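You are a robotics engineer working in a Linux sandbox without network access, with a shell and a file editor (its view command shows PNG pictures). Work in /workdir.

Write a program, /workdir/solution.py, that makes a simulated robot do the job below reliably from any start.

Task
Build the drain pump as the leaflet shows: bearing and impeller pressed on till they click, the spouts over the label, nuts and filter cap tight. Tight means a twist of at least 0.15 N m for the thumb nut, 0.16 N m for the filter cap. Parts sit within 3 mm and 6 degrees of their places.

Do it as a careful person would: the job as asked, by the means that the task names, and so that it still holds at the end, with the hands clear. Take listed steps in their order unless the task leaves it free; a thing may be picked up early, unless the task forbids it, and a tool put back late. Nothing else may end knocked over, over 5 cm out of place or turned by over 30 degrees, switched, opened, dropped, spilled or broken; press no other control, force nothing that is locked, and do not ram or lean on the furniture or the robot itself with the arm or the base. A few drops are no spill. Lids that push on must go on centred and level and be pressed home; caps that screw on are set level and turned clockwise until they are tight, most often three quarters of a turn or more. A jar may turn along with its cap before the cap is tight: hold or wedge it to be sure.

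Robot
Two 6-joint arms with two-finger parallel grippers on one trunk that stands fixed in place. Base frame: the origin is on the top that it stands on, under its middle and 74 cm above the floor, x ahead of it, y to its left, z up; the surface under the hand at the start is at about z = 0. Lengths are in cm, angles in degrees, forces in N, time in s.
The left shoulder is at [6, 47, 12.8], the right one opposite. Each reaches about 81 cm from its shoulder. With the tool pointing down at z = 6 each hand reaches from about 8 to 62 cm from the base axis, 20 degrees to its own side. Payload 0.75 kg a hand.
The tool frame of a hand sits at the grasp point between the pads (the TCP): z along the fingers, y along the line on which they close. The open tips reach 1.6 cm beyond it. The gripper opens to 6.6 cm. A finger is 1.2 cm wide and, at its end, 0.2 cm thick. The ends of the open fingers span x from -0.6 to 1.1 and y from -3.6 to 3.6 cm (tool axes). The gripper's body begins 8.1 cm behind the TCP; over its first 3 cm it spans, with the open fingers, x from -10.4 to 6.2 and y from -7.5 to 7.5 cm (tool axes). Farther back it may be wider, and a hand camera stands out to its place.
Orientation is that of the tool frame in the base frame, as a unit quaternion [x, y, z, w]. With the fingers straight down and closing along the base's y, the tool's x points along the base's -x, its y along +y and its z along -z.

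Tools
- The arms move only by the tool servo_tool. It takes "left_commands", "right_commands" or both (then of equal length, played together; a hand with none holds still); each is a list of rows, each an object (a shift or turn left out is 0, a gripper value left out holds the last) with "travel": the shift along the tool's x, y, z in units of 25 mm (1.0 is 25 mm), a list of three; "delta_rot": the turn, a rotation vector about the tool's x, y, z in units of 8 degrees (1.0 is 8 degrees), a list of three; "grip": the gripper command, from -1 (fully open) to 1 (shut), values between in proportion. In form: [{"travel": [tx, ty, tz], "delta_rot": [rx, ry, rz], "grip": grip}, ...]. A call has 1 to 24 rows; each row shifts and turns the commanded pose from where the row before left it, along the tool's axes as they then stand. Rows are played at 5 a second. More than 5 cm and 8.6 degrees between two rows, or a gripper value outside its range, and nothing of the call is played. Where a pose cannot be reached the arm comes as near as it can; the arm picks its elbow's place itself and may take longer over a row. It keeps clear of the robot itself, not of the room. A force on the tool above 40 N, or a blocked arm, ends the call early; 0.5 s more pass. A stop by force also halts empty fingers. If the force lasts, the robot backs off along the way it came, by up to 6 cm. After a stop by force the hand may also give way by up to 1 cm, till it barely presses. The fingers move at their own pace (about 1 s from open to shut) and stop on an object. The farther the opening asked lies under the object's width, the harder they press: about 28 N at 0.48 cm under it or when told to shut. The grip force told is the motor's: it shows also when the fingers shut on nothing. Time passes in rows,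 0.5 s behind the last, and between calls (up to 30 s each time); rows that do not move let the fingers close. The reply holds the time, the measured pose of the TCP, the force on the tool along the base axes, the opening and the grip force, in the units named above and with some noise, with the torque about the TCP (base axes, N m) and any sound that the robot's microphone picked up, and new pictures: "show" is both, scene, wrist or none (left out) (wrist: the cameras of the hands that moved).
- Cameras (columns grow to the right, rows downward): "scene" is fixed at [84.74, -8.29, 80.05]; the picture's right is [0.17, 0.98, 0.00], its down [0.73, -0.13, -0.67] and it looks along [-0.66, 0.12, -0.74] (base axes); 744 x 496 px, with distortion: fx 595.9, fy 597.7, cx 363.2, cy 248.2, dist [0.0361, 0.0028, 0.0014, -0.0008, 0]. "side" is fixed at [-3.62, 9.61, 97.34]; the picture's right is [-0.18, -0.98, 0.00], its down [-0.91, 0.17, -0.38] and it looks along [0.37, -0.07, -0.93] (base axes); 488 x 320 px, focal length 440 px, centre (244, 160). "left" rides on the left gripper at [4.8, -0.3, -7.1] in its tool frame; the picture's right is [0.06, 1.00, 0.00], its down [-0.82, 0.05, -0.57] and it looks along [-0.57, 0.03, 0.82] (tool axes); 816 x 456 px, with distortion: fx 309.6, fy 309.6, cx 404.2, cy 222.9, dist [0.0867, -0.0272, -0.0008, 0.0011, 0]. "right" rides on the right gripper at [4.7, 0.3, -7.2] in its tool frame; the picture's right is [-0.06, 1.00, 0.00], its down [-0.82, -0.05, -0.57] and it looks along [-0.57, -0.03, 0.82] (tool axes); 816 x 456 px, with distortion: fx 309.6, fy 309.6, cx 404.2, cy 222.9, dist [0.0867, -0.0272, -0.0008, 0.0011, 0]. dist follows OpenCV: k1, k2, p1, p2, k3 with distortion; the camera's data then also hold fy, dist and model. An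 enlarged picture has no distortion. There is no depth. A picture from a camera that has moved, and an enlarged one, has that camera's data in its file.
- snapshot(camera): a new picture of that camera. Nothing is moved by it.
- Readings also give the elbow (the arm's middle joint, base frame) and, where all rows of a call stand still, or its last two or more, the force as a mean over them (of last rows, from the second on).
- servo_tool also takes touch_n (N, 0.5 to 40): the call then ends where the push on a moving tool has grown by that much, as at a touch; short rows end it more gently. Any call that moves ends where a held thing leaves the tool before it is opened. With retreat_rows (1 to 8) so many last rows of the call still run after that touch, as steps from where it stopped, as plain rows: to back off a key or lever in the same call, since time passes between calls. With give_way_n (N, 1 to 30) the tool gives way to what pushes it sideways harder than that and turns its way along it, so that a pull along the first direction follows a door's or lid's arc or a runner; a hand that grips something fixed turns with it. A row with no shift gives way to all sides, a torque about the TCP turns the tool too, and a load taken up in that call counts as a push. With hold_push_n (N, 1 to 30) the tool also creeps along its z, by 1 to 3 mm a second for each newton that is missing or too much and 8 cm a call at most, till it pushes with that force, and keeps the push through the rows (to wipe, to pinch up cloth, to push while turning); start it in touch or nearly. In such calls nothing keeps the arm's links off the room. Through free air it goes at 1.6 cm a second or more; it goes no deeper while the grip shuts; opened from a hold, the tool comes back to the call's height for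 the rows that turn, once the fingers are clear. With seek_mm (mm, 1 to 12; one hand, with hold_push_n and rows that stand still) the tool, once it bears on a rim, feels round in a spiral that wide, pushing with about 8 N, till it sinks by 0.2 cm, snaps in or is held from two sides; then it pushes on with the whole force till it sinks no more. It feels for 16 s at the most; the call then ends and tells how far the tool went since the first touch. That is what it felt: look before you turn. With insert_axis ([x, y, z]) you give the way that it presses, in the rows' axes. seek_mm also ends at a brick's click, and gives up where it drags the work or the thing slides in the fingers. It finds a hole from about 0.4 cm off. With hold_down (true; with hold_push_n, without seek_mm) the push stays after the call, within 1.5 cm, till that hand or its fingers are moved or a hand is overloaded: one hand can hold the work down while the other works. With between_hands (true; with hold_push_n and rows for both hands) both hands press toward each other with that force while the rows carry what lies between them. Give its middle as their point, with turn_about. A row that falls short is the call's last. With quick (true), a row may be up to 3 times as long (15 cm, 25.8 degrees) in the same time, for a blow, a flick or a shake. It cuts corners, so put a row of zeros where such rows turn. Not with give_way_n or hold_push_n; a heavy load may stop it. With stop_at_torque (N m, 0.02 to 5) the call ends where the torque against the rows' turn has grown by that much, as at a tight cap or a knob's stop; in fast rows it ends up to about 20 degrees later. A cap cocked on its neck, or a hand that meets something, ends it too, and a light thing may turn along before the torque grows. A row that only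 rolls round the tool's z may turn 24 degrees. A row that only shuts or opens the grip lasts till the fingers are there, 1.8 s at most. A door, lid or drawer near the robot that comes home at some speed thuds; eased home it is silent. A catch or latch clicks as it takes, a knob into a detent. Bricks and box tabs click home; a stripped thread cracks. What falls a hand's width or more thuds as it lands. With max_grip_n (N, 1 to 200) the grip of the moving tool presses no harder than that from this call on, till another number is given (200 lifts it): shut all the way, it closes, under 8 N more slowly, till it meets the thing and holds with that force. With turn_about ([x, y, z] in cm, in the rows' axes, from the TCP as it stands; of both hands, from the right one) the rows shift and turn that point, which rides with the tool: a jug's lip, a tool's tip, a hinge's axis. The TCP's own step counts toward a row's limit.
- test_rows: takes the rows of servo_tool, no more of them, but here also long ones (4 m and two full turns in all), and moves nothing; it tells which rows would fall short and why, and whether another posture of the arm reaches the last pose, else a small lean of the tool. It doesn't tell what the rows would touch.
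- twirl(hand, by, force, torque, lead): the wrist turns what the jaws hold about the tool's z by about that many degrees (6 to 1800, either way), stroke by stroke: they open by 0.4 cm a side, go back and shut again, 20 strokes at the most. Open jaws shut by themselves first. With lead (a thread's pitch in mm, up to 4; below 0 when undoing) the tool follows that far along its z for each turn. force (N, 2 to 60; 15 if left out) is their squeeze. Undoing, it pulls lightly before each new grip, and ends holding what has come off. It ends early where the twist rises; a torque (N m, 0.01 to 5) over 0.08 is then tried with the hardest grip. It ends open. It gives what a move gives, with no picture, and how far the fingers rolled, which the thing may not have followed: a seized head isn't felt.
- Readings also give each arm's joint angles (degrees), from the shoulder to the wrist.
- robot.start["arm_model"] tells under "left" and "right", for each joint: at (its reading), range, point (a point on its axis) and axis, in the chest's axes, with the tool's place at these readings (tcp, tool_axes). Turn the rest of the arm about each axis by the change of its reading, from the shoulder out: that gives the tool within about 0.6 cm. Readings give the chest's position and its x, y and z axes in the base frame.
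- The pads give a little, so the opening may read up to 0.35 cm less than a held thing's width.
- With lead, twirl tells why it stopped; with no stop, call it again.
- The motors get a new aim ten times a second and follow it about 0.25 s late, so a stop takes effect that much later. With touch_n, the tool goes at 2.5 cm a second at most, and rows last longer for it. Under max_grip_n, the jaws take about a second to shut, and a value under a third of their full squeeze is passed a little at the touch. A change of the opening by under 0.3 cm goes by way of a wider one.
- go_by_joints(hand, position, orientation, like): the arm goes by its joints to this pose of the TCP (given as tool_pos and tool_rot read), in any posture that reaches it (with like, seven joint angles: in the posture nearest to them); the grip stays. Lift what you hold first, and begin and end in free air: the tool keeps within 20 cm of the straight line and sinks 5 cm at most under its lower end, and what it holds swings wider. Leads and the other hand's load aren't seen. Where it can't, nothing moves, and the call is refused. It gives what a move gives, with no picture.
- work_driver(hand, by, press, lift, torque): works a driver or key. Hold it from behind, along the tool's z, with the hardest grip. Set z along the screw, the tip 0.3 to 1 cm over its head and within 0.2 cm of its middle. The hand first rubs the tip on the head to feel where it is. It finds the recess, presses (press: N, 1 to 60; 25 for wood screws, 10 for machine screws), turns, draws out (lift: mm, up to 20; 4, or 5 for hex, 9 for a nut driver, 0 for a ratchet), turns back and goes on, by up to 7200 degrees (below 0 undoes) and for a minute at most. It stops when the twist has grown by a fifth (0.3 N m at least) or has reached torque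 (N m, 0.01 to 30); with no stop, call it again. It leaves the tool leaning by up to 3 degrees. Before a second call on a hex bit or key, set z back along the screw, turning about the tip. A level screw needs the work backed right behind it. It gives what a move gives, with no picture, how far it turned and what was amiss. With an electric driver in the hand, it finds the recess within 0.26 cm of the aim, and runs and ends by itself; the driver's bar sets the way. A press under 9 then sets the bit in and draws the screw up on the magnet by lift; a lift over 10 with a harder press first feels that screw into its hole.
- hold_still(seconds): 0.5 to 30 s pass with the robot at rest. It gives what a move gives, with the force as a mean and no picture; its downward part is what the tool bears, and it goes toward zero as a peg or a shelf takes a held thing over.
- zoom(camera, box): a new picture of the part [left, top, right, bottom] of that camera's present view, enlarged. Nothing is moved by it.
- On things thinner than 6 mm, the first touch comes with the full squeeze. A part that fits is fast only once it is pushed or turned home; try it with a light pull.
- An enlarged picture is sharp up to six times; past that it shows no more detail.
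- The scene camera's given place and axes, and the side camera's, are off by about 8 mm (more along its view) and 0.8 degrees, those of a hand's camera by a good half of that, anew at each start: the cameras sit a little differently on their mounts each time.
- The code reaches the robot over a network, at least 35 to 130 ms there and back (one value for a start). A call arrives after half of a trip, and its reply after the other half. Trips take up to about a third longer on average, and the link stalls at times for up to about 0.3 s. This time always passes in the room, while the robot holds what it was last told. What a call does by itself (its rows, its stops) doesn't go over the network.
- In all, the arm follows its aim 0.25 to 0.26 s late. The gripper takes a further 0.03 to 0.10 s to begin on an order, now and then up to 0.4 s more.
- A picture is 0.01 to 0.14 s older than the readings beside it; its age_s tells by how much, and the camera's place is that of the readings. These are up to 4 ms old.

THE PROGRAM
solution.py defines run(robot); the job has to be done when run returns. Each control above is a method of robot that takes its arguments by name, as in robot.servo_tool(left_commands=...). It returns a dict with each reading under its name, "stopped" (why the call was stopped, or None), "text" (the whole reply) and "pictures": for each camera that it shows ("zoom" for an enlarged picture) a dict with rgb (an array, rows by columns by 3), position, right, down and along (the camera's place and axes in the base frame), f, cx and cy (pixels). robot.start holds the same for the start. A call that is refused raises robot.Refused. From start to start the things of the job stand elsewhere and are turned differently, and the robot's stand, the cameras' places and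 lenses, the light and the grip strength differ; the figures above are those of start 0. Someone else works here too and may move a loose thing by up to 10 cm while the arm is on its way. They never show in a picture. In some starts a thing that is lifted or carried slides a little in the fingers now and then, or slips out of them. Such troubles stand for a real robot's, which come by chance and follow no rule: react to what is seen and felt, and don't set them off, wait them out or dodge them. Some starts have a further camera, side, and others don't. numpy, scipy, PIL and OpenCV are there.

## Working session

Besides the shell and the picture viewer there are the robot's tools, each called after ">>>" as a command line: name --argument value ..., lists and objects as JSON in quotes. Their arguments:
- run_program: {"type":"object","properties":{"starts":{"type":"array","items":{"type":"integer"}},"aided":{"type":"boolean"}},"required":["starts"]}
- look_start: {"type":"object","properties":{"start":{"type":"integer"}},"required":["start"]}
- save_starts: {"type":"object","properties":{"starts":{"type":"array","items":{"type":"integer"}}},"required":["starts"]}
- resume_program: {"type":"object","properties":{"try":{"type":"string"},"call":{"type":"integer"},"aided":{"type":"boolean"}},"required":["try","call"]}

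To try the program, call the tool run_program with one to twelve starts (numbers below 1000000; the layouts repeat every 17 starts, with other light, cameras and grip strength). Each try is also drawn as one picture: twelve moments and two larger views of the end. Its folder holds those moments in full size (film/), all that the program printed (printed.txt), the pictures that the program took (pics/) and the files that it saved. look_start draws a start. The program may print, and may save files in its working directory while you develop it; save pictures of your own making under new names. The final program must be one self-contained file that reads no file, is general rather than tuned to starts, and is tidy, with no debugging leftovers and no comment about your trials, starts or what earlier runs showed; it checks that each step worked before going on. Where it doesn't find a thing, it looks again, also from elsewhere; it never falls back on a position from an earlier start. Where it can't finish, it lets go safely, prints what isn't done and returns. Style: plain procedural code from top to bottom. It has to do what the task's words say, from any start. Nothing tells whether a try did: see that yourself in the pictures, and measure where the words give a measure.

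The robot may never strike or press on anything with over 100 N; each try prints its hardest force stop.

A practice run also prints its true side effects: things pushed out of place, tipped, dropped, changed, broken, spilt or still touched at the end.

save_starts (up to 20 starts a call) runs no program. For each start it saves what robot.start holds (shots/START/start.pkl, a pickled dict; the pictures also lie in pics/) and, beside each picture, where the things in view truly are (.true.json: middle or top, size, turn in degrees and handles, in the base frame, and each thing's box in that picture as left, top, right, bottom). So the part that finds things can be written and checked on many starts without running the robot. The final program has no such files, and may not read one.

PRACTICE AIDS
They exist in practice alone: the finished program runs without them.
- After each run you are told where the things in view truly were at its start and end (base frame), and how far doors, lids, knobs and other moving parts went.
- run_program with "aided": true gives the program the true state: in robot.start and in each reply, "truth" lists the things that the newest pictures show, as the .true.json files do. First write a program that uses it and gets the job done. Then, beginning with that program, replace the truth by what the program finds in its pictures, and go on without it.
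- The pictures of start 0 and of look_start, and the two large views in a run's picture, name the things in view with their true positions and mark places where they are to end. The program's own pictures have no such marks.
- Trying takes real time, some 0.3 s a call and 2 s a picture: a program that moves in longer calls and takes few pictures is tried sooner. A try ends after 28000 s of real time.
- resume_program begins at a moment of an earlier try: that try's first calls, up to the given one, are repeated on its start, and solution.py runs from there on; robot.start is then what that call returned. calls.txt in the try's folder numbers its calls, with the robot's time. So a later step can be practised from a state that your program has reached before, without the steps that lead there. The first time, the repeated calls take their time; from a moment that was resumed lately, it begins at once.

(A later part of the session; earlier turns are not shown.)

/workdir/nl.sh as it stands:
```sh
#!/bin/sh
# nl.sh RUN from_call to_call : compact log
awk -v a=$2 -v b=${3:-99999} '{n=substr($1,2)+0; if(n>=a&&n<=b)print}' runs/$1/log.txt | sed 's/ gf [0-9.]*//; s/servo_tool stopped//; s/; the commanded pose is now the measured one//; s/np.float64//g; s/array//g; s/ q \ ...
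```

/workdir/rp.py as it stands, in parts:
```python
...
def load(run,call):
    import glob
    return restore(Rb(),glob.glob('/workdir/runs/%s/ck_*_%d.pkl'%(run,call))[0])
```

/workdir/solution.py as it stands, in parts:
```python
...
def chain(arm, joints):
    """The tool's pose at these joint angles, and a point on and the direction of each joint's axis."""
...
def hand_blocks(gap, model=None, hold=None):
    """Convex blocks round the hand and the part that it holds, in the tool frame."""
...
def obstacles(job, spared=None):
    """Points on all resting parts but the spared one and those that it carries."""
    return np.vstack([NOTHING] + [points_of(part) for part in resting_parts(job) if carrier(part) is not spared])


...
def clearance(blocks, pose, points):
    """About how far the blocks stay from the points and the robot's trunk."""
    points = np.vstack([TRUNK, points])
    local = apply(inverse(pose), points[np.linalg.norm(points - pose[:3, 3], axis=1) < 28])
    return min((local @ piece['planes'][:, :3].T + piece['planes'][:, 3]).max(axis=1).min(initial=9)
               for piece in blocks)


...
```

```bash
cd /workdir && grep -n "CHECKPOINT" runs/030_start85/log.txt | cut -c1-60; W=185 ./nl.sh 030_start85 385 545 | grep -v "rivals\|cell \| lead " 
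```

```text
75:[64 51s] CHECKPOINT motor real 133 cpu 18
109:[105 108s] CHECKPOINT rotor real 222 cpu 24
123:[125 135s] CHECKPOINT bearing real 261 cpu 26
138:[147 163s] CHECKPOINT impeller real 304 cpu 27
154:[169 190s] CHECKPOINT ring real 346 cpu 29
171:[191 219s] CHECKPOINT housing real 389 cpu 30
185:[215 256s] CHECKPOINT nut real 441 cpu 32
268:[316 465s] CHECKPOINT nut real 898 cpu 39
346:[406 658s] CHECKPOINT nut real 1312 cpu 46
498:[592 985s] CHECKPOINT filter real 1965 cpu 93
512:[613 1014s] CHECKPOINT cap real 2004 cpu 95
[385 636s] step 0.06 right [29.14 -1.84 9.73] axis [-0.24 -0.75] gap 2.03 F [-1.3, -2.3, 8.2] T [-0.13, -0.06, 0.15] q6 64.8
[386 636s] step 0.00 right [29.16 -1.78 9.73] axis [-0.22 -0.63] gap 2.03 F [-1.7, -3.1, 7.5] T [-0.05, -0.01, 0.09] q6 80.7
[387 637s] step 0.05 right [29.19 -1.71 9.71] axis [-0.13 -0.65] gap 2.02 F [-5.1, -9.6, 5.2] T [0.02, -0.08, 0.14] q6 97.1
[389 639s] #144 fitted nut s=0.79 p=0.81 n=295 [29.3 -1.83 8.93] tilt 0.4 d [-0.07 -0.02 0.02 -0.12 0.37 -0. ]
[389 639s] offset [0.08 0. 0.03] 0.13 right [29.24 -1.87 9.82] axis [-0.05 -0.47] gap 2.83 F [1.1, 2.6, 2.2] T [-0.11, 0.01, -0.08] q6 34.1
[390 642s] step 0.01 right [29.26 -1.84 9.79] axis [-0.38 -0.89] gap 2.03 F [3.5, 4.7, 12.3] T [-0.21, 0.23, 0.1] q6 48.8
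[391 643s] step 0.02 right [29.28 -1.81 9.8 ] axis [-0.48 -0.86] gap 2.03 F [-0.8, -4.0, 6.2] T [0.05, -0.09, 0.11] q6 65.1
[392 644s] step 0.05 right [29.29 -1.78 9.8 ] axis [-0.38 -0.84] gap 2.03 F [1.4, 2.3, 11.7] T [-0.2, 0.17, 0.14] q6 
[393 645s] step 0.03 right [29.34 -1.74 9.78] axis [-0.38 -0.69] gap 2.03 F [1.2, 1.0, 11.6] T [-0.05, 0.06, 0.12] q6 96.9
[395 647s] #145 fitted nut s=0.80 p=0.81 n=296 [29.29 -1.83 8.93] tilt 0.6 d [ 0.05 0.24 0.02 -0.31 0.43 -0. ]
[395 647s] offset [-0.16 0.19 0.05] 0.15 right [29.11 -2.14 9.85] axis [ 0.12 -0.18] gap 2.83 F [-4.9, -10.5, -2.5] T [0.12, 0.05, -0.1] q6 34.5
[396 649s] step 0.12 right [29.15 -1.83 9.86] axis [-0.16 -0.76] gap 2.09 F [1.0, 2.5, 13.4] T [-0.35, 0.07, 0.21] q6 48.6
[397 650s] step 0.14 right [29.14 -1.81 9.83] axis [-0.26 -0.79] gap 2.09 F [1.5, 0.6, 11.1] T [-0.38, 0.16, 0.23] q6 54.8
[398 650s] step 0.10 right [29.23 -1.84 9.77] axis [-0.25 -0.7 ] gap 2.11 F [0.9, -0.6, 10.6] T [-0.31, 0.18, 0.19] q6 60.9
[399 651s] step 0.14 right [29.41 -1.87 9.72] axis [-0.45 -0.55] gap 2.03 F [1.4, -0.2, 11.3] T [-0.16, 0.15, 0.23] q6 76.7
[400 652s] step 0.23 right [29.44 -1.86 9.69] axis [-0.56 -0.54] gap 2.02 F [0.9, -0.2, 9.6] T [-0.08, 0.15, 0.32] q6 82.8
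[401 653s] step 0.29 right [29.42 -1.83 9.68] axis [-0.43 -0.46] gap 2.03 F [-2.2, -9.1, 6.0] T [0.02, 0.07, 0.38] q6 88.6
[405 658s] #146 pump s=0.81 p=0.82 n=204 [23.85 -0.61 0.85] tilt 0.1 d [-0.01 -0.07 -0.05 -0.06 0.08 3.77]
[406 658s] #147 fitted nut s=0.82 p=0.83 n=296 [29.34 -1.79 8.95] tilt 0.6 d [ 0.01 -0.01 0.04 0.4 0.48 -0. ]
[406 658s] FASTENED nut True (([0. , 0.01, 0.04]), (0.6))
[406 658s] CHECKPOINT nut real 1312 cpu 46
[406 658s] FIT nut right lean 0.00
[408 663s] #148 nut s=0.82 p=0.83 n=301 [ 16.87 -23.98 0.94] tilt 0.2 d [ 0.01 -0.02 0.05 0.06 0.03 0.06]
[410 666s] down [ 16.87 -23.96 1.56] right [ 16.92 -23.92 1.57] axis [0.29 0.15] gap 3.83 F [-0.7, 1.4, 4.1] T [-0.13, 0.0, 0.01] q6 -2.4
[411 667s] shut right [ 16.95 -23.93 1.53] axis [0.09 0.03] gap 2.09 F [1.3, 1.5, 4.3] T [-0.11, 0.12, 0.03] q6 -2.4
[412 668s] LOSE nut [ 17.04 -23.7 5.67]
[415 674s] VISIT right [ 17.04 -23.7 1.6 ] [ 13.65 -29.73 17.59]
[420 679s] VISIT right [ 13.11 -24.25 0.92] [ 11.05 -35.95 17.32]
[421 679s] #154 rough nut s=0.67 p=0.66 n=314 [ 13.15 -24.22 1.65] tilt 179.8 d [ 0.03 0.03 -0.14 0.17 -0.3 0. ]
[422 679s] #155 nut s=0.68 p=0.66 n=314 [ 13.14 -24.22 1.66] tilt 179.7 d [ 0.03 0.02 -0.12 0.11 -0.32 -0.01]
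[422 679s] RELOCATE nut right 24.08 lean 140.00 tool tilt 40.31 to 90
[423 684s] ! in row 16 (right hand): the force on the tool passed its limit at 49 N (the readings are from after the stop) []
[424 684s] #156 nut s=0.69 p=0.71 n=313 [ 13.18 -24.14 1.64] tilt 179.8 d [ 0.04 0.08 -0.03 0.46 0.04 1.78]
[425 686s] ! in row 5 (right hand): the force on the tool passed its limit at 51 N (the readings are from after the stop) []
[426 688s] ! in row 6 (right hand): the force on the tool passed its limit at 52 N (the readings are from after the stop) []
[426 688s] down [ 13.13 -24.38 0.31] right [ 14.71 -20.99 3.78] axis [ 4.64 30. ] gap 3.80 F [-0.7, -2.3, -1.1] T [0.14, -0.06, 0.0] q6 -1.5
[426 688s] MISSED right [ 14.71 -20.99 3.78] axis [ 4.64 30. ] gap 3.80 F [-0.7, -2.3, -1.1] T [0.14, -0.06, 0.0] q6 -1.5
[429 694s] VISIT right [ 13.17 -24.16 0.71] [ 11.85 -31.14 17.49]
[430 694s] #157 rough nut s=0.69 p=0.68 n=314 [ 13.16 -24.23 1.69] tilt 179.3 d [-0.01 -0.07 0.1 -0.65 0.08 0.01]
[431 694s] #158 nut s=0.67 p=0.65 n=314 [ 13.17 -24.22 1.66] tilt 179.5 d [-0. -0.05 0.08 -0.36 0.17 0.01]
[431 694s] RELOCATE nut right 24.17 lean 140.00 tool tilt 40.31 to 90
[433 698s] #159 nut s=0.64 p=0.65 n=313 [ 13.16 -24.16 1.65] tilt 179.8 d [-0. 0.06 -0.02 0.25 -0.1 -1.63]
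[435 701s] down [ 13.23 -24.4 0.34] right [ 13.11 -24.36 0.42] axis [-9.28 35.74] gap 3.80 F [0.2, 5.0, 7.3] T [-0.2, 0.25, -0.05] q6 -14.2
[436 702s] shut right [ 13.07 -24.49 0.42] axis [-9.4 35.8] gap 2.07 F [-0.8, 6.0, 5.7] T [-0.14, 0.11, -0.09] q6 -14.1
[438 704s] #160 held nut s=0.68 p=0.74 n=243 [ 13.03 -24.3 3.93] tilt 179.5 d [ 0.01 -0. 0.07 -0.31 -0.08 -0. ]
[441 710s] #161 held nut s=0.67 p=0.72 n=244 [ 23.55 -32.34 3.99] tilt 88.9 d [-0. -0. -0.01 0.04 0.52 0.1 ]
[442 712s] set down right [ 23.64 -32.62 2.1 ] axis [-57.13 4.44] gap 2.07 F [1.8, 1.6, 5.5] T [-0.11, 0.08, -0.04] q6 -163.5
[446 723s] VISIT right [ 22.78 -32.55 2.11] [ 17.32 -37.1 17.61]
[447 723s] #162 cap s=0.69 p=0.63 n=417 [ 27.45 -22.48 0.72] tilt 0.2 d [ 0.05 0.1 -0.17 0.14 -0.09 0.16]
[448 723s] #163 rough nut s=0.82 p=0.83 n=295 [ 23.59 -32.48 1.94] tilt 89.8 d [-0.05 0.14 -0.16 -0.02 -0.3 -0.12]
[449 723s] #164 nut s=0.81 p=0.82 n=295 [ 23.59 -32.48 1.95] tilt 89.8 d [-0.05 0.14 -0.15 -0.02 -0.23 -0.15]
[449 723s] RELOCATE nut right 7.63 lean 50.00 tool tilt 41.95 to 0
[452 731s] #165 rough nut s=0.75 p=0.72 n=291 [ 23.59 -32.59 1.93] tilt 89.9 d [ 0. -0.11 -0.02 -47.28 3.66 0.09]
[453 731s] #166 nut s=0.77 p=0.73 n=290 [ 23.59 -32.58 1.94] tilt 90.0 d [ -0. -0.1 -0.01 -38.1 2.8 0.13]
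[455 734s] down [ 22.78 -32.53 1.79] right [ 22.76 -32.53 1.86] axis [-35.76 13.98] gap 3.76 F [-1.3, 1.5, 3.2] T [-0.16, -0.03, -0.08] q6 -60.6
[456 735s] shut right [ 22.83 -32.56 1.77] axis [-35.63 14.02] gap 2.02 F [-1.4, 1.7, 3.4] T [-0.02, -0.04, -0.12] q6 -60.6
[458 736s] #167 held nut s=0.81 p=0.69 n=218 [ 23.57 -32.68 4.26] tilt 89.3 d [ 0.06 -0.06 -0.26 0.05 0.78 -0.52]
[461 743s] #168 held nut s=0.80 p=0.67 n=218 [ 22.24 -32.27 2.91] tilt 0.5 d [-0. -0.01 0.01 -0.19 0.17 0. ]
[462 745s] set down right [ 22.49 -32.48 1.04] axis [ 0.51 -0.05] gap 2.02 F [0.8, 0.7, 8.2] T [-0.09, -0.01, -0.03] q6 -161.9
[466 755s] VISIT right [ 22.49 -32.48 1.77] [ 17.08 -36.95 17.62]
[467 755s] #169 cap s=0.70 p=0.65 n=417 [ 27.46 -22.47 0.73] tilt 0.2 d [ 0.06 0.1 -0.16 0.1 -0.12 0.36]
[468 755s] #170 rough nut s=0.82 p=0.83 n=300 [ 22.38 -32.52 0.97] tilt 0.2 d [-0.11 -0.04 0.07 0.17 0.09 -0. ]
[469 755s] #171 nut s=0.84 p=0.85 n=300 [ 22.37 -32.52 0.98] tilt 0.3 d [-0.12 -0.04 0.08 0.27 0.22 0.01]
[469 755s] FIT nut right lean 0.00
[471 759s] #172 nut s=0.80 p=0.80 n=301 [ 22.43 -32.52 0.96] tilt 0.4 d [ 0.03 -0.03 0.06 0.2 0.35 -0.71]
[473 762s] down [ 22.42 -32.5 1.55] right [ 22.41 -32.58 1.58] axis [0.31 0.05] gap 3.80 F [0.1, 2.4, 3.3] T [-0.13, 0.06, -0.03] q6 -23.4
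[474 763s] shut right [ 22.43 -32.56 1.53] axis [ 0.17 -0.16] gap 2.02 F [0.3, 2.4, 5.6] T [-0.12, 0.06, -0.05] q6 -23.4
[476 766s] ! in row 9 (right hand): the held thing left the tool []
[476 766s] LOSE nut [ 20.97 -12.23 10.96]
[479 772s] VISIT right [ 20.97 -12.23 1.6 ] [ 17.54 -18.14 17.61]
[485 792s] VISIT left [32.03 4.61 2.25] [25.93 15.06 17.36]
[486 792s] #178 collar s=0.82 p=0.84 n=215 [24.78 15.68 1.13] tilt 0.9 d [ 0.04 0.01 0.22 -0.59 -0.65 -1.73]
[487 792s] #179 rough nut s=0.18 p=0.24 n=322 [29.85 5.14 1.2 ] tilt 90.1 d [-1.44 0.09 -1.07 -0.6 -1.03 4.31]
[488 792s] #180 nut s=0.18 p=0.23 n=293 [30.41 4.71 1.07] tilt 83.4 d [ -0.88 -0.34 -1.2 -13.71 -0.39 -172.95]
[489 792s] LOSE nut [31.29 5.05 2.27]
[491 805s] VISIT right [23. -5. 1.9] [ 20.9 -17.1 17.32]
[504 815s] VISIT right [ 20.76 -22.53 1.57] [ 17.36 -28.42 17.65]
[505 815s] #184 cap s=0.75 p=0.69 n=436 [ 27.49 -22.52 0.76] tilt 0.1 d [ 0.09 0.06 -0.11 0.14 0. 0.12]
[506 815s] #185 rough nut s=0.80 p=0.81 n=300 [ 20.89 -22.01 0.98] tilt 0.8 d [ 0.13 0.52 0.27 -0.55 1.76 -0.03]
[507 815s] #186 nut s=0.81 p=0.82 n=300 [ 20.89 -22.01 1. ] tilt 0.8 d [ 0.13 0.52 0.29 -0.45 1.75 -0.03]
[507 815s] FIT nut right lean 0.00
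[509 819s] #187 nut s=0.82 p=0.83 n=300 [ 20.92 -22.03 0.95] tilt 0.5 d [ 0.03 -0.02 -0.05 -0.48 -0.66 1.11]
[511 822s] down [ 20.9 -22.02 1.67] right [ 20.97 -22.01 1.68] axis [ 0.36 -0.21] gap 3.76 F [-0.8, 2.1, 3.2] T [-0.16, 0.05, -0.09] q6 39.9
[512 823s] shut right [ 20.93 -22.08 1.61] axis [0.55 0.05] gap 2.07 F [-1.0, -0.4, 2.4] T [0.07, -0.08, -0.04] q6 39.8
[515 827s] #188 held nut s=0.79 p=0.80 n=240 [20.12 -4.84 11.61] tilt 0.3 d [ 0.03 0.05 -0.2 0.29 0.04 0. ]
[516 827s] #189 pump s=0.83 p=0.82 n=386 [24.2 0.12 0.85] tilt 0.3 d [ 0.34 0.7 -0.04 0.1 -0.27 -1.59]
[519 831s] trimmed [20.29 -3.94 10.18] right [20.35 -4.01 10.48] axis [0.34 0.25] gap 2.02 F [0.7, 3.0, 3.2] T [-0.11, 0.08, 0.08] q6 10.5
[520 832s] neared 0.18 right [20.36 -4.06 10.37] axis [0.28 0.35] gap 2.02 F [-0.8, -1.5, 0.7] T [0.11, 0.0, 0.1] q6 10.8
[521 834s] entered -0.63 right [20.36 -4.03 9.56] axis [0.49 1.14] gap 2.02 F [1.4, 2.7, 6.1] T [-0.03, 0.05, -0.05] q6 
[522 835s] pressed 0.05 right [20.35 -4.03 9.56] axis [0.74 1.41] gap 2.02 F [-2.0, -5.8, 7.2] T [0.16, -0.05, -0.06] q6 10.9
[525 838s] #190 pump s=0.80 p=0.80 n=476 [24.18 0.08 0.84] tilt 0.2 d [-0. -0.02 -0.05 -0.01 -0.13 0.21]
[526 838s] #191 fitted nut s=0.83 p=0.84 n=294 [20.29 -4. 9.57] tilt 0.6 d [-0. -0. 0.06 -0.15 0.63 -0. ]
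[526 838s] MISFIT nut felt True seen (([-0. , 0.01, 0.06]), (0.6))
[528 841s] #192 fitted nut s=0.78 p=0.81 n=296 [20.3 -4. 9.56] tilt 0.7 d [ 0. -0. 0.66 0.25 0.72 0. ]
[532 846s] trimmed [20.19 -4.1 10.99] right [20.2 -4.2 11.3] axis [0.17 0.26] gap 3.82 F [-1.1, -5.1, -1.7] T [0.05, 0.07, -0.04] q6 25.8
[533 848s] straddle [20.19 -4.1 9.69] right [20.17 -3.96 10.08] axis [-0.61 -0.3 ] gap 3.82 F [2.8, 8.6, 0.7] T [-0.1, 0.04, -0.17] q6 25.3
[536 849s] #193 fitted nut s=0.71 p=0.75 n=295 [20.31 -4.04 9.52] tilt 0.5 d [ 0.02 -0.04 0.61 -0.27 0.48 0. ]
[536 849s] offset [0.23 0.02 0.04] 0.14 right [20.33 -3.96 9.83] axis [-0.5 -0.73] gap 2.83 F [0.5, 4.2, 1.6] T [-0.06, -0.01, -0.06] q6 -19.3
[537 852s] step 0.06 right [20.33 -4.03 9.72] axis [-0.7 -1.35] gap 2.03 F [1.6, 1.1, 11.4] T [-0.27, 0.06, 0.12] q6 -4.6
[538 853s] step 0.04 right [20.32 -3.99 9.7 ] axis [-0.91 -1.24] gap 2.02 F [0.9, 1.1, 12.0] T [-0.16, 0.08, 0.1] q6 11.6
[539 854s] step 0.07 right [20.32 -3.98 9.7 ] axis [-0.95 -1.26] gap 2.02 F [1.1, -0.2, 10.6] T [-0.1, 0.07, 0.13] q6 27.4
[540 855s] step 0.08 right [20.34 -3.98 9.66] axis [-1.07 -1.16] gap 2.02 F [-0.4, -2.3, 7.9] T [0.0, -0.04, 0.14] q6 43.7
[542 857s] #194 fitted nut s=0.81 p=0.82 n=296 [20.29 -4.08 9.52] tilt 0.6 d [-0.07 0.17 0.62 -0.63 0.02 -0.01]
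[542 857s] offset [-0.16 0.07 0. ] 0.00 right [20.36 -4.4 9.69] axis [-0.43 -0.32] gap 2.83 F [-1.1, -4.5, -0.7] T [-0.08, 0.07, -0.11] q6 -19.1
[544 865s] #195 fitted nut s=0.74 p=0.76 n=296 [20.29 -4. 9.49] tilt 0.5 d [-0.1 0.17 0.58 -0.45 0.37 -0. ]
[544 865s] offset [-0.16 0.1 0. ] -0.01 right [20.39 -4.32 9.68] axis [-0.34 -0.24] gap 2.83 F [-2.1, -2.3, 1.1] T [-0.09, 0.1, -0.07] q6 -19.1
```

```bash
cd /workdir && sed -n '420,430p' runs/030_start85/calls.txt | cut -c1-400; grep -n "^\[42[2-6] " runs/030_start85/log.txt | cut -c1-330; ls runs/030_start85/film runs/030_start85/pics | head -40; C=2 S=.6 python tv.py 030_start85 156 159
```

```text
420 679.1 s servo_tool
421 679.2 s zoom
422 679.4 s zoom
423 684.4 s servo_tool
424 684.4 s zoom
425 686.2 s servo_tool
426 687.8 s servo_tool
427 688.6 s servo_tool
428 690.4 s servo_tool
429 693.8 s servo_tool
430 693.9 s zoom
360:[422 679s]    rivals 0.66 0.49
361:[422 679s]  #155 nut s=0.68 p=0.66 n=314 [ 13.14 -24.22   1.66] tilt 179.7 d [ 0.03  0.02 -0.12  0.11 -0.32 -0.01]
362:[422 679s] RELOCATE nut right 24.08 lean 140.00 tool tilt 40.31 to 90
363:[423 684s]    ! servo_tool stopped in row 16 (right hand): the force on the tool passed its limit at 49 N (the readings are from after the stop); the commanded pose is now the measured one []
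364:[424 684s]  #156 nut s=0.69 p=0.71 n=313 [ 13.18 -24.14   1.64] tilt 179.8 d [ 0.04  0.08 -0.03  0.46  0.04  1.78]
365:[425 686s]    ! servo_tool stopped in row 5 (right hand): the force on the tool passed its limit at 51 N (the readings are from after the stop); the commanded pose is now the measured one []
366:[426 688s]    ! servo_tool stopped in row 6 (right hand): the force on the tool passed its limit at 52 N (the readings are from after the stop); the commanded pose is now the measured one []
367:[426 688s]    down [ 13.13 -24.38   0.31] right [ 14.71 -20.99   3.78] axis [ 4.64 30.  ] gap 3.80 gf 0.00 F [-0.7, -2.3, -1.1] T [0.14, -0.06, 0.0] q [ 74.3  17.6 108.5  -3.6  85.7  -1.5]
368:[426 688s]    MISSED right [ 14.71 -20.99   3.78] axis [ 4.64 30.  ] gap 3.80 gf 0.00 F [-0.7, -2.3, -1.1] T [0.14, -0.06, 0.0] q [ 74.3  17.6 108.5  -3.6  85.7  -1.5]
runs/030_start85/film:
00_0s.png
01_45s.png
02_83s.png
03_123s.png
04_176s.png
05_244s.png
06_368s.png
07_515s.png
08_716s.png
09_844s.png
10_989s.png
11_1147s.png

runs/030_start85/pics:
000_left.json
000_left.png
000_right.json
000_right.png
000_scene.json
000_scene.png
000_side.json
000_side.png
003_zoom.json
003_zoom.png
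005_zoom.json
005_zoom.png
009_zoom.json
009_zoom.png
011_zoom.json
011_zoom.png
012_zoom.json
012_zoom.png
013_zoom.json
013_zoom.png
014_zoom.json
014_zoom.png
015_zoom.json
015_zoom.png
016_zoom.json
```

View /workdir/runs/030_start85/film.png

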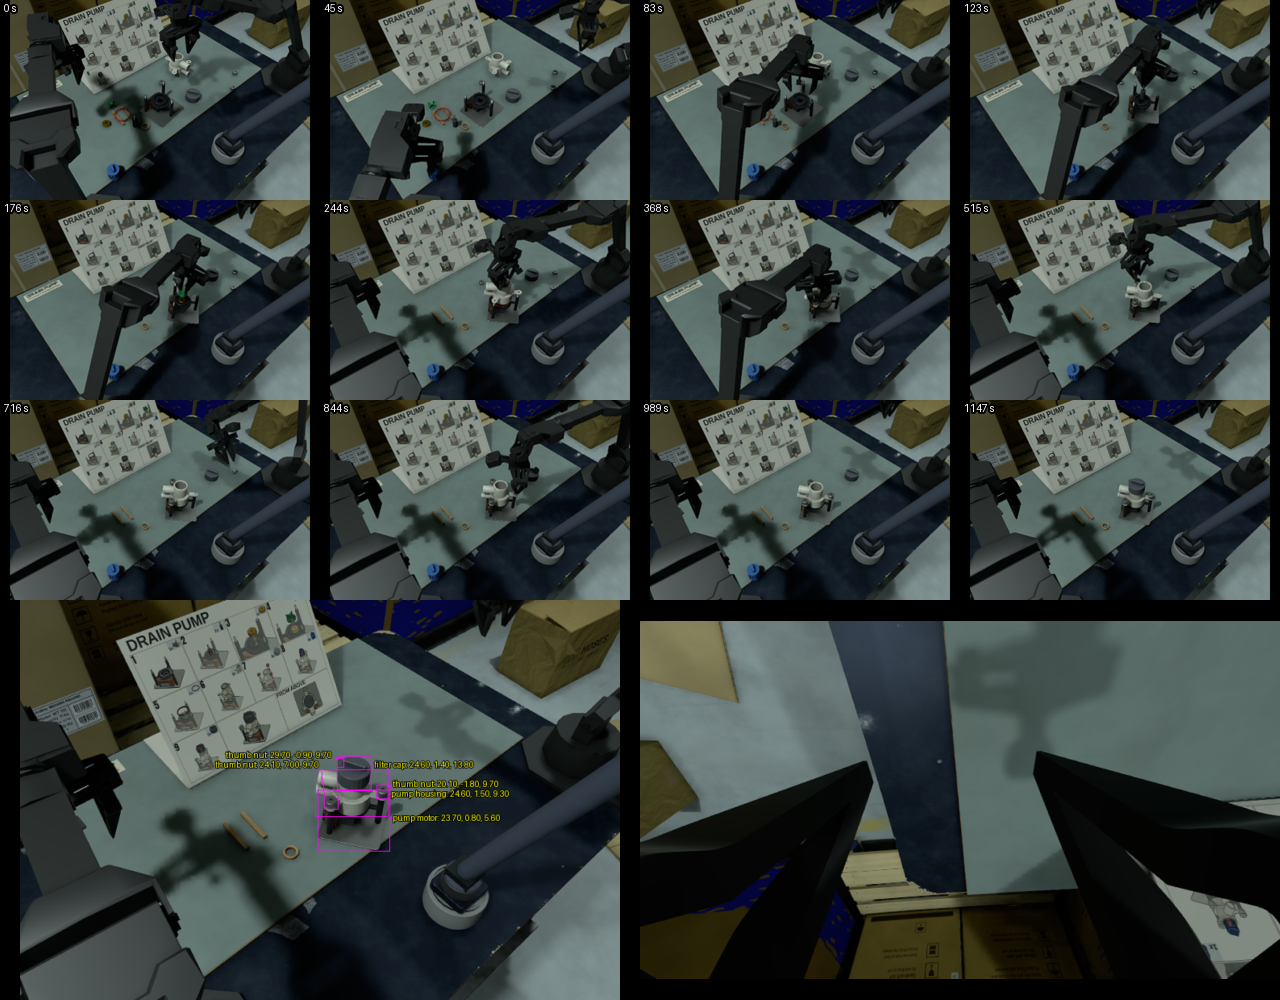

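```bash
cd /workdir && cat > t15.py <<'E'
import pickle, numpy as np, sys
import solution as S
from solution import *
sys.modules['__main__'].__dict__.update(S.__dict__)
job,_,_=pickle.load(open('runs/030_start85/ck_nut_406.pkl','rb'))
arm=job['arms'][1]
pose=chain(arm,np.array([74.3,17.6,108.5,-3.6,85.7,-1.5]))[0]
pts=obstacles(job,[p for p in job['parts'] if p['kind']=='nut' and p['seat'] is None][0])
for k,b in enumerate(hand_blocks(3.8)): print(k, clearance([b],pose,pts))
E
python t15.py; W=185 ./nl.sh 030_start85 215 240 | grep -v "rivals\|cell \| lead "; echo;  W=185 ./nl.sh 030_start85 316 340 | grep -v "rivals\|cell \| lead "
```

```text
0 7.823306440019902
1 6.613792152359588
2 -0.36560324437858327
3 6.034396755621417
4 6.166492895221945
5 6.166492895221945
6 5.187045994531848
[215 256s] #096 fitted housing s=0.76 p=0.76 n=524 [22.94 -0.09 5.42] tilt 0.1 d [-0.01 0.03 -0.05 -0.05 0.02 0.49]
[215 256s] MISFIT housing felt True seen (([ 0.03, -0.02, -0.05]), (0.1))
[215 256s] CHECKPOINT nut real 441 cpu 32
[215 256s] FIT nut right lean 0.00
[217 261s] #097 nut s=0.80 p=0.81 n=301 [ 22.26 -32.06 0.94] tilt 0.2 d [-0.03 0.01 0.03 0.12 0.13 -1.11]
[219 264s] down [ 22.29 -32.06 1.56] right [ 22.37 -32.04 1.54] axis [0.45 0.05] gap 3.78 F [0.1, 0.9, 2.9] T [-0.08, 0.07, -0.02] q6 8.1
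[220 265s] shut right [ 22.32 -32.1 1.44] axis [0.34 0.02] gap 2.05 F [0.4, 1.3, 3.2] T [-0.03, -0.02, 0.06] q6 8.2
[224 273s] #098 held nut s=0.78 p=0.79 n=260 [21.7 5.46 12.37] tilt 0.3 d [ 0. 0.02 0.05 -0.22 0.28 0.01]
[225 273s] #099 pump s=0.69 p=0.73 n=349 [23. -0.06 0.83] tilt 0.2 d [ 0.05 0.07 -0.07 -0.1 -0.19 0.45]
[231 279s] trimmed [21.5 5.35 10.18] right [21.29 5.19 10.98] axis [-0.28 0.45] gap 2.05 F [0.9, -0.1, -2.3] T [0.07, -0.11, -0.01] q6 -2.1
[232 281s] neared 0.16 right [21.24 5.25 10.35] axis [0.02 0.82] gap 2.05 F [-2.8, -10.8, -0.8] T [0.02, -0.04, -0.1] q6 
[236 285s] trimmed [21.5 5.35 10.18] right [21.51 5.38 10.85] axis [ 0.03 -0.32] gap 2.05 F [2.7, 10.4, -0.8] T [-0.11, -0.02, 0.06] q6 -1.4
[237 286s] neared 0.42 right [21.47 5.39 10.61] axis [0.19 0.23] gap 2.05 F [-4.2, -13.1, -2.7] T [-0.01, -0.09, 0.09] q6 -1.3
[238 287s] entered -0.06 right [21.5 5.41 10.13] axis [0.26 0.71] gap 2.05 F [-3.8, -14.8, 1.9] T [0.05, -0.02, 0.11] q6 -1.3
[239 304s] ! servo_tool None ['the right tool went since the first touch: [-0.23, -0.47, -0.17]']
[239 304s] sought -0.80 right [21.29 4.92 9.39] axis [0.28 0.3 ] gap 2.02 F [-3.8, -15.1, 9.4] T [0.14, 0.09, 0.1] q6 -1.5
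[240 304s] #100 pump s=0.71 p=0.70 n=264 [23.06 -0.48 0.88] tilt 0.3 d [ 0.07 -0.43 -0.01 -0.09 -0.21 4.13]

[316 465s] #122 fitted nut s=0.81 p=0.84 n=293 [21.53 4.78 8.92] tilt 0.6 d [ 0.03 0.01 0.01 0.42 -0.35 -0.01]
[316 465s] FASTENED nut True (([0.03, 0. , 0.01]), (0.5))
[316 465s] CHECKPOINT nut real 898 cpu 39
[316 465s] FIT nut right lean 0.00
[319 474s] #123 nut s=0.84 p=0.84 n=299 [37.84 -2.99 0.96] tilt 0.2 d [ 0.08 0. 0.08 -0.02 0.18 -0.11]
[323 479s] down [37.8 -2.97 1.54] right [37.75 -3.04 1.43] axis [0.32 0.48] gap 3.82 F [-1.8, -3.2, -3.4] T [0.09, 0.05, 0.14] q6 9.4
[324 480s] shut right [37.84 -2.82 1.46] axis [-0.04 -0.15] gap 2.09 F [5.7, 7.9, 0.4] T [-0.04, -0.02, 0.05] q6 9.5
[327 484s] #124 held nut s=0.73 p=0.74 n=272 [28.4 -2.05 12.44] tilt 0.4 d [0.07 0.02 0.08 0.25 0.41 0.01]
[328 484s] #125 pump s=0.80 p=0.83 n=257 [22.91 -0.63 0.86] tilt 0.2 d [-0.05 0. -0.04 -0.22 0.14 0.24]
[331 488s] trimmed [28.32 -2.06 10.19] right [28.38 -2.1 10.95] axis [-0.05 -0.01] gap 2.09 F [-3.6, -8.8, -1.9] T [-0.09, 0.01, 0.09] q6 48.7
[332 489s] neared 0.36 right [28.31 -1.97 10.55] axis [-0.09 0.34] gap 2.09 F [-3.3, -7.3, -0.3] T [-0.04, 0.08, 0.12] q6 48.9
[333 491s] entered -0.09 right [28.37 -1.98 10.11] axis [0.06 1.05] gap 2.09 F [-3.4, -10.5, 5.3] T [-0.05, 0.09, 0.07] q6 48.9
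[334 508s] ! servo_tool None ['the right tool went since the first touch: [-0.14, -0.47, -0.23]']
[334 508s] sought -0.90 right [28.33 -2.4 9.29] axis [-0.01 0.58] gap 2.09 F [-2.0, -6.9, 11.8] T [-0.02, 0.15, 0.12] q6 
[335 509s] pressed -0.80 right [28.41 -2.36 8.72] axis [-0.03 0.81] gap 2.02 F [-1.2, -6.6, 14.5] T [-0.14, 0.23, 0.06] q6 49.3
[339 514s] #126 pump s=0.85 p=0.85 n=214 [22.89 -0.83 0.88] tilt 0.2 d [-0.02 -0.2 -0.01 -0.14 0.04 -1.06]
[340 514s] #127 fitted nut s=0.78 p=0.80 n=295 [28.3 -2.38 9.53] tilt 0.4 d [ 0.02 -0.02 0.01 -0.08 0.33 0. ]
[340 514s] MISFIT nut felt True seen (([0.01, 0.03, 0.01]), (0.3))
```

```bash
cd /workdir && W=170 ./nl.sh 030_start89 10 140 | grep -v "rivals\|cell " | grep -i "cap\|VISIT\|CHECK" | head -60; echo; W=170 ./nl.sh 030_start89 535 605 | grep -v " step "
```

```text
[21 25s] VISIT left [42.11 13.08 4.84] [35.99 23.65 18.34]
[27 34s] VISIT right [41.32 -9.93 4.98] [ 35.5 -20.31 18.16]
[31 40s] VISIT left [36.69 26.14 1.96] [27.79 33.75 17.3 ]
[40 45s] VISIT left [25.12 44.23 3.25] [18.08 44.25 18.09]
[47 50s] VISIT left [23.75 0.75 1.54] [21.66 12.86 16.82]
[52 58s] VISIT right [ 30.61 -25.37 2. ] [ 24.92 -35.74 17.65]
[55 61s] VISIT right [13. 0. 1.6] [ 10.97 -12.08 16.92]
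[60 61s] #047 lead cap s=0.59 p=0.47 n=239 [33.59 8.69 5.71] tilt 89.7
[62 98s] VISIT left [32.12 9.89 5.74] [25.69 20.41 18.22]
[65 98s] #050 rough cap s=0.17 p=0.19 n=410 [32.1 8.43 4.93] tilt 82.9 d [ -1.49 -0.26 -0.78 -60.33 59.86 2.32]
[66 98s] #051 cap s=0.19 p=0.23 n=319 [29.96 10.55 5.32] tilt 99.5 d [ -3.63 1.86 -0.39 -90.84 -82.12 -130.51]
[70 98s] LOSE cap [33.59 8.69 5.71]
[72 119s] VISIT right [23. -5. 1.9] [ 20.64 -17.11 16.86]
[84 162s] VISIT right [ 3. -11. 1.6] [ 4.29 -17.89 17.87]
[88 183s] VISIT left [ 3. 11. 1.6] [ 4.76 23.22 16.95]
[92 206s] VISIT left [23. 15. 1.9] [16.85 25.28 17.56]
[97 235s] VISIT right [33. -5. 1.9] [ 26.72 -15.61 17.2 ]
[100 235s] #067 lead cap s=0.50 p=0.54 n=234 [36.11 9.41 4.32] tilt 91.1
[100 235s] #068 lead cap s=0.55 p=0.50 n=320 [40.44 -2.57 3.59] tilt 93.4
[102 262s] VISIT left [34.31 10.01 4.26] [28. 20.47 17.86]
[103 262s] #069 rough cap s=0.32 p=0.30 n=230 [38.18 12.5 3. ] tilt 94.9 d [ 2.07 3.08 -1.32 -95.99 30.83 -6.56]
[104 262s] #070 cap s=0.31 p=0.27 n=205 [38.41 12.49 2.56] tilt 92.6 d [ 2.3 3.08 -1.76 -86.45 24.12 0.44]
[106 262s] LOSE cap [38.41 12.5 2.56]
[107 274s] VISIT left [41.74 -1.19 3.46] [39.65 10.61 18.15]
[110 274s] #074 rough cap s=0.17 p=0.15 n=366 [41.18 -2.51 3.1 ] tilt 91.2 d [ 0.74 0.06 -0.49 84.12 86.58 -4.47]
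[111 274s] #075 cap s=0.15 p=0.13 n=366 [40.98 -1.79 2.2 ] tilt 86.8 d [ 0.54 0.78 -1.39 93.38 87.15 -1.83]
[113 274s] LOSE cap [40.44 -2.57 3.59]
[115 290s] VISIT right [ 3. -21. 1.6] [ 5.06 -32.99 17.13]
[118 301s] VISIT right [ 13. -25. 1.6] [ 11.76 -31.81 17.34]
[120 301s] #081 lead cap s=0.65 p=0.61 n=238 [ 35.23 -30.81 4.16] tilt 177.4
[121 326s] VISIT right [ 35.32 -30.78 2.27] [ 23.78 -34.82 17.6 ]
[122 326s] #082 rough cap s=0.52 p=0.51 n=319 [ 35.5 -30.88 3.54] tilt 177.7 d [ 0.27 -0.07 -0.63 1.62 0.06 -59.9 ]
[123 326s] #083 cap s=0.64 p=0.55 n=436 [ 35.55 -30.91 0.85] tilt 0.6 d [ 0.31 -0.1 -3.32 -84.2 -157.03 -1.39]
[124 326s] #084 anew cap s=0.81 p=0.79 n=434 [ 35.54 -30.89 0.87] tilt 0.5
[125 334s] VISIT right [ 35.54 -30.85 2.77] [ 30.23 -35.39 17.85]
[126 334s] #085 rough cap s=0.79 p=0.80 n=440 [ 35.5 -30.84 0.86] tilt 0.6 d [-0.03 0.04 -0.01 -0.1 0.11 0.02]
[127 334s] #086 cap s=0.78 p=0.79 n=440 [ 35.5 -30.84 0.85] tilt 0.5 d [-0.04 0.05 -0.02 -0.05 0.1 0.01]
[129 338s] VISIT right [20.46 1.17 1.74] [ 18.51 -10.78 17.44]
[131 338s] CHECKPOINT motor real 797 cpu 308

[539 1120s] #203 fitted nut s=0.82 p=0.84 n=295 [20.63 -2.16 8.96] tilt 0.6 d [ 0.02 0.39 0.05 -0.07 0.58 0. ]
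[539 1120s] offset [-0.38 -0.04 0. ] 0.03 right [20.62 -2.7 9.71] axis [-0.01 0.02] gap 2.81 F [-1.4, -6.8, -0.8] T [0.09, 0.05, -0.06] q6 
[545 1128s] #204 fitted nut s=0.83 p=0.84 n=295 [20.66 -1.93 8.98] tilt 0.4 d [ 0.09 0.35 0.08 -0.29 0.34 0.01]
[545 1128s] offset [-0.34 -0.11 0. ] 0.03 right [20.58 -2.43 9.72] axis [ 0.07 -0.23] gap 2.84 F [-0.2, -2.5, -0.7] T [-0.08, 0.09, -0.09] q6 -21.2
[551 1135s] #205 fitted nut s=0.81 p=0.84 n=295 [20.67 -1.62 8.96] tilt 0.7 d [ 0.07 0.41 0.05 -0.07 0.71 0. ]
[551 1135s] offset [-0.41 -0.09 0. ] 0.01 right [20.61 -2.18 9.7 ] axis [0.01 0.03] gap 2.78 F [-2.7, -11.0, -1.9] T [0.1, 0.04, -0.05] q6 -20.8
[559 1145s] #206 pump s=0.44 p=0.47 n=509 [25.2 2.11 0.88] tilt 0.2 d [ 0.9 -0.07 -0. 0.14 -0. -1.65]
[560 1145s] #207 fitted nut s=0.85 p=0.86 n=300 [20.72 -1.39 8.97] tilt 0.7 d [-0.65 0.61 0.06 0.06 0.69 -0. ]
[560 1145s] FASTENED nut True (([0.89, 0. , 0.06]), (0.7))
[562 1148s] #208 fitted nut s=0.85 p=0.86 n=289 [20.71 -1.39 8.95] tilt 0.2 d [-0.66 0.6 0.04 -0.26 -0.03 0.01]
[565 1151s] #209 pump s=0.41 p=0.47 n=706 [25.18 2.16 0.87] tilt 0.2 d [-0.02 0.06 -0.03 0.11 0. -0.23]
[566 1151s] #210 rough pump s=0.75 p=0.75 n=687 [25.13 2.16 0.88] tilt 0.4 d [-0.07 0.06 -0.02 0.15 0.29 -8.5 ]
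[567 1151s] rivals 0.73
[567 1151s] #211 pump s=0.74 p=0.73 n=691 [25.13 2.13 0.88] tilt 0.3 d [-0.07 0.03 -0.02 0.08 0.29 -8.51]
[568 1151s] #212 fitted nut s=0.86 p=0.88 n=295 [20.73 -1.37 8.98] tilt 0.3 d [-0.02 -0.01 0.06 -0.24 0.17 0.01]
[568 1151s] FASTENED nut False (([0. , 0.03, 0.06]), (0.3))
[570 1156s] #213 fitted nut s=0.87 p=0.88 n=295 [20.72 -1.38 8.97] tilt 0.4 d [-0.03 -0.02 0.05 -0.37 0.14 0.01]
[572 1159s] trimmed [20.64 -1.46 11. ] right [20.63 -1.54 11.28] axis [0.41 0.07] gap 3.80 F [1.0, 2.4, 2.3] T [-0.06, -0.05, 0.09] q6 33.5
[573 1161s] straddle [20.64 -1.46 9.7 ] right [20.58 -1.37 9.98] axis [0.05 0. ] gap 3.80 F [2.8, 8.1, 1.4] T [-0.06, 0.07, 0.01] q6 33.8
[576 1163s] #214 fitted nut s=0.80 p=0.79 n=295 [20.69 -1.36 8.96] tilt 0.6 d [-0.06 0. 0.04 -0.08 0.49 0. ]
[576 1163s] offset [0.15 0.16 0.06] 0.16 right [20.84 -1.39 9.86] axis [-0.21 -0.39] gap 2.81 F [2.1, 5.1, 2.1] T [-0.07, -0.02, -0.05] q6 
[585 1174s] #215 pump s=0.80 p=0.80 n=509 [25.15 2.05 0.87] tilt 0.4 d [ 0.03 -0.08 -0.02 0.15 0.21 -1.34]
[586 1174s] #216 fitted nut s=0.85 p=0.87 n=295 [20.67 -1.37 8.96] tilt 0.7 d [-0.02 -0.02 0.04 0.01 0.59 0.01]
[586 1174s] FASTENED nut True (([-0. , 0.03, 0.04]), (0.6))
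[586 1174s] CHECKPOINT filter real 2512 cpu 350
[586 1174s] FIT filter left lean 0.00
[589 1181s] #217 filter s=0.76 p=0.79 n=269 [22.04 44.96 0.98] tilt 0.2 d [ 0.02 -0. 0.08 -0.2 0.02 0.67]
[591 1184s] down [22.03 44.98 5. ] left [21.96 45.08 5.03] axis [-0.01 0.05] gap 2.46 F [0.5, -2.8, 4.2] T [0.07, 0.09, 0.09] q6 47.7
[592 1186s] shut left [21.92 45.09 4.99] axis [ 0.14 -0.01] gap 0.38 F [0.0, -2.1, 4.0] T [0.01, 0.03, 0.06] q6 47.8
[595 1191s] #218 held filter s=0.75 p=0.77 n=328 [25.09 2.33 14.11] tilt 1.8 d [-0.05 0.09 0.04 0.07 0. 0.45]
[596 1191s] #219 pump s=0.76 p=0.76 n=341 [25.09 1.94 0.85] tilt 0.2 d [-0.05 -0.1 -0.05 0.11 -0.04 0.13]
[598 1194s] trimmed [25.09 1.93 13.04] left [25.1 1.93 13.14] axis [ 0.22 -0.6 ] gap 0.38 F [7.3, -13.4, 2.5] T [0.09, -0.04, 0.06] q6 -0.8
[599 1195s] neared 0.09 left [25.07 1.97 13.14] axis [ 0.32 -0.66] gap 0.38 F [3.8, -6.7, 0.5] T [-0.02, -0.09, 0.13] q6 -0.8
[600 1197s] entered -0.50 left [25.15 1.96 12.56] axis [ 0.38 -1.39] gap 0.38 F [-2.2, 6.6, -1.3] T [-0.14, -0.04, 0.0] q6 -0.8
[602 1201s] pressed -0.01 left [25.11 1.92 8.94] axis [ 0.68 -1.34] gap 0.38 F [-0.8, 2.9, 5.1] T [-0.1, -0.24, 0.09] q6 -0.8
[605 1204s] #220 pump s=0.78 p=0.78 n=379 [25.1 1.92 0.85] tilt 0.1 d [ 0.01 -0.02 -0.04 0.04 0.02 0.1 ]
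```

```bash
cd /workdir && ls runs/030_start89/pics | sed -n 1,200p | grep png | tr '\n' ' ' | cut -c1-900; python - <<'E'
import cv2, numpy as np, glob
d='runs/030_start89/pics/'
names=['013_zoom','017_zoom','076_zoom','080_zoom']
ims=[cv2.imread(d+n+'.png') for n in names]
print([i.shape for i in ims])
ims=[cv2.resize(i,(640,427)) for i in ims]
cv2.imwrite('pics/m.png',np.vstack([np.hstack(ims[:2]),np.hstack(ims[2:])]))
E
```

```text
000_left.png 000_right.png 000_scene.png 000_side.png 003_zoom.png 006_zoom.png 009_zoom.png 012_zoom.png 013_zoom.png 014_zoom.png 015_zoom.png 016_zoom.png 017_zoom.png 018_zoom.png 019_zoom.png 020_zoom.png 021_zoom.png 022_zoom.png 025_zoom.png 026_zoom.png 027_zoom.png 028_zoom.png 032_zoom.png 033_zoom.png 037_zoom.png 038_zoom.png 039_zoom.png 040_zoom.png 041_zoom.png 042_zoom.png 043_zoom.png 044_zoom.png 047_zoom.png 048_zoom.png 049_zoom.png 050_zoom.png 051_zoom.png 052_zoom.png 055_zoom.png 056_zoom.png 057_zoom.png 061_zoom.png 062_zoom.png 064_zoom.png 065_zoom.png 066_zoom.png 067_zoom.png 068_zoom.png 072_zoom.png 073_zoom.png 074_zoom.png 075_zoom.png 076_zoom.png 077_zoom.png 079_zoom.png 080_zoom.png 084_zoom.png 085_zoom.png 087_zoom.png 088_zoom.png 089_zoom.png 090_zoom.png 091_zoom.png 092_zoom.png 093_zoom.png 094_zoom.png 095_zoom.png 098_zoom.png 099_zoom.png 1
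[(500, 744, 3), (500, 744, 3), (453, 816, 3), (453, 816, 3)]
```

View /workdir/pics/m.png

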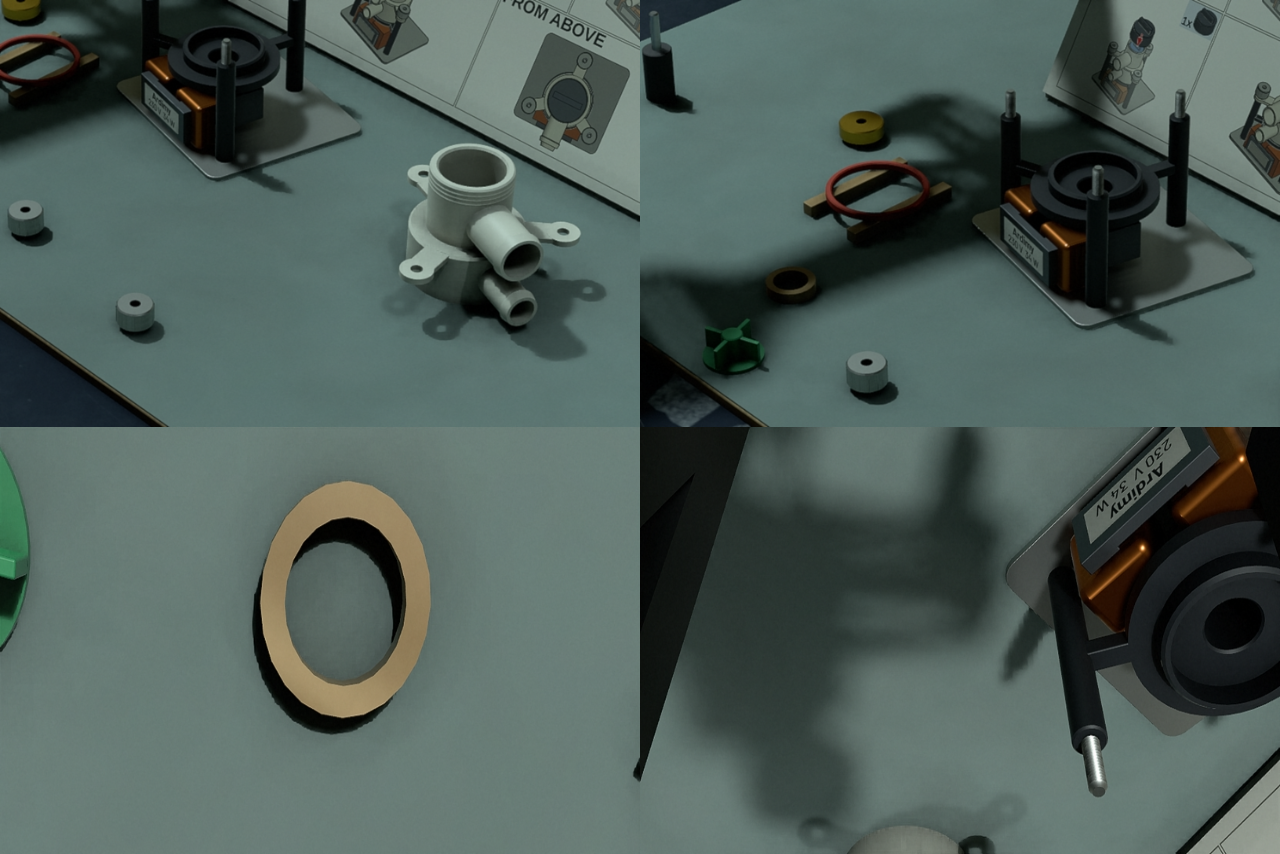

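```bash
cd /workdir && python - <<'E'
import cv2, numpy as np, glob
d='runs/030_start89/pics/'
sc=[f for f in sorted(glob.glob(d+'*_zoom.png'))[:90] if cv2.imread(f).shape[1]==744]
print([f[-12:-9] for f in sc])
ims=[cv2.resize(cv2.imread(sc[k]),(500,333)) for k in (2,6,12,16)]
cv2.imwrite('pics/m.png',np.vstack([np.hstack(ims[:2]),np.hstack(ims[2:])]))
E
```

```text
['013', '014', '015', '016', '017', '018', '019', '020', '021', '022', '085', '087', '088', '089', '090', '091', '092', '093', '094', '095']
```

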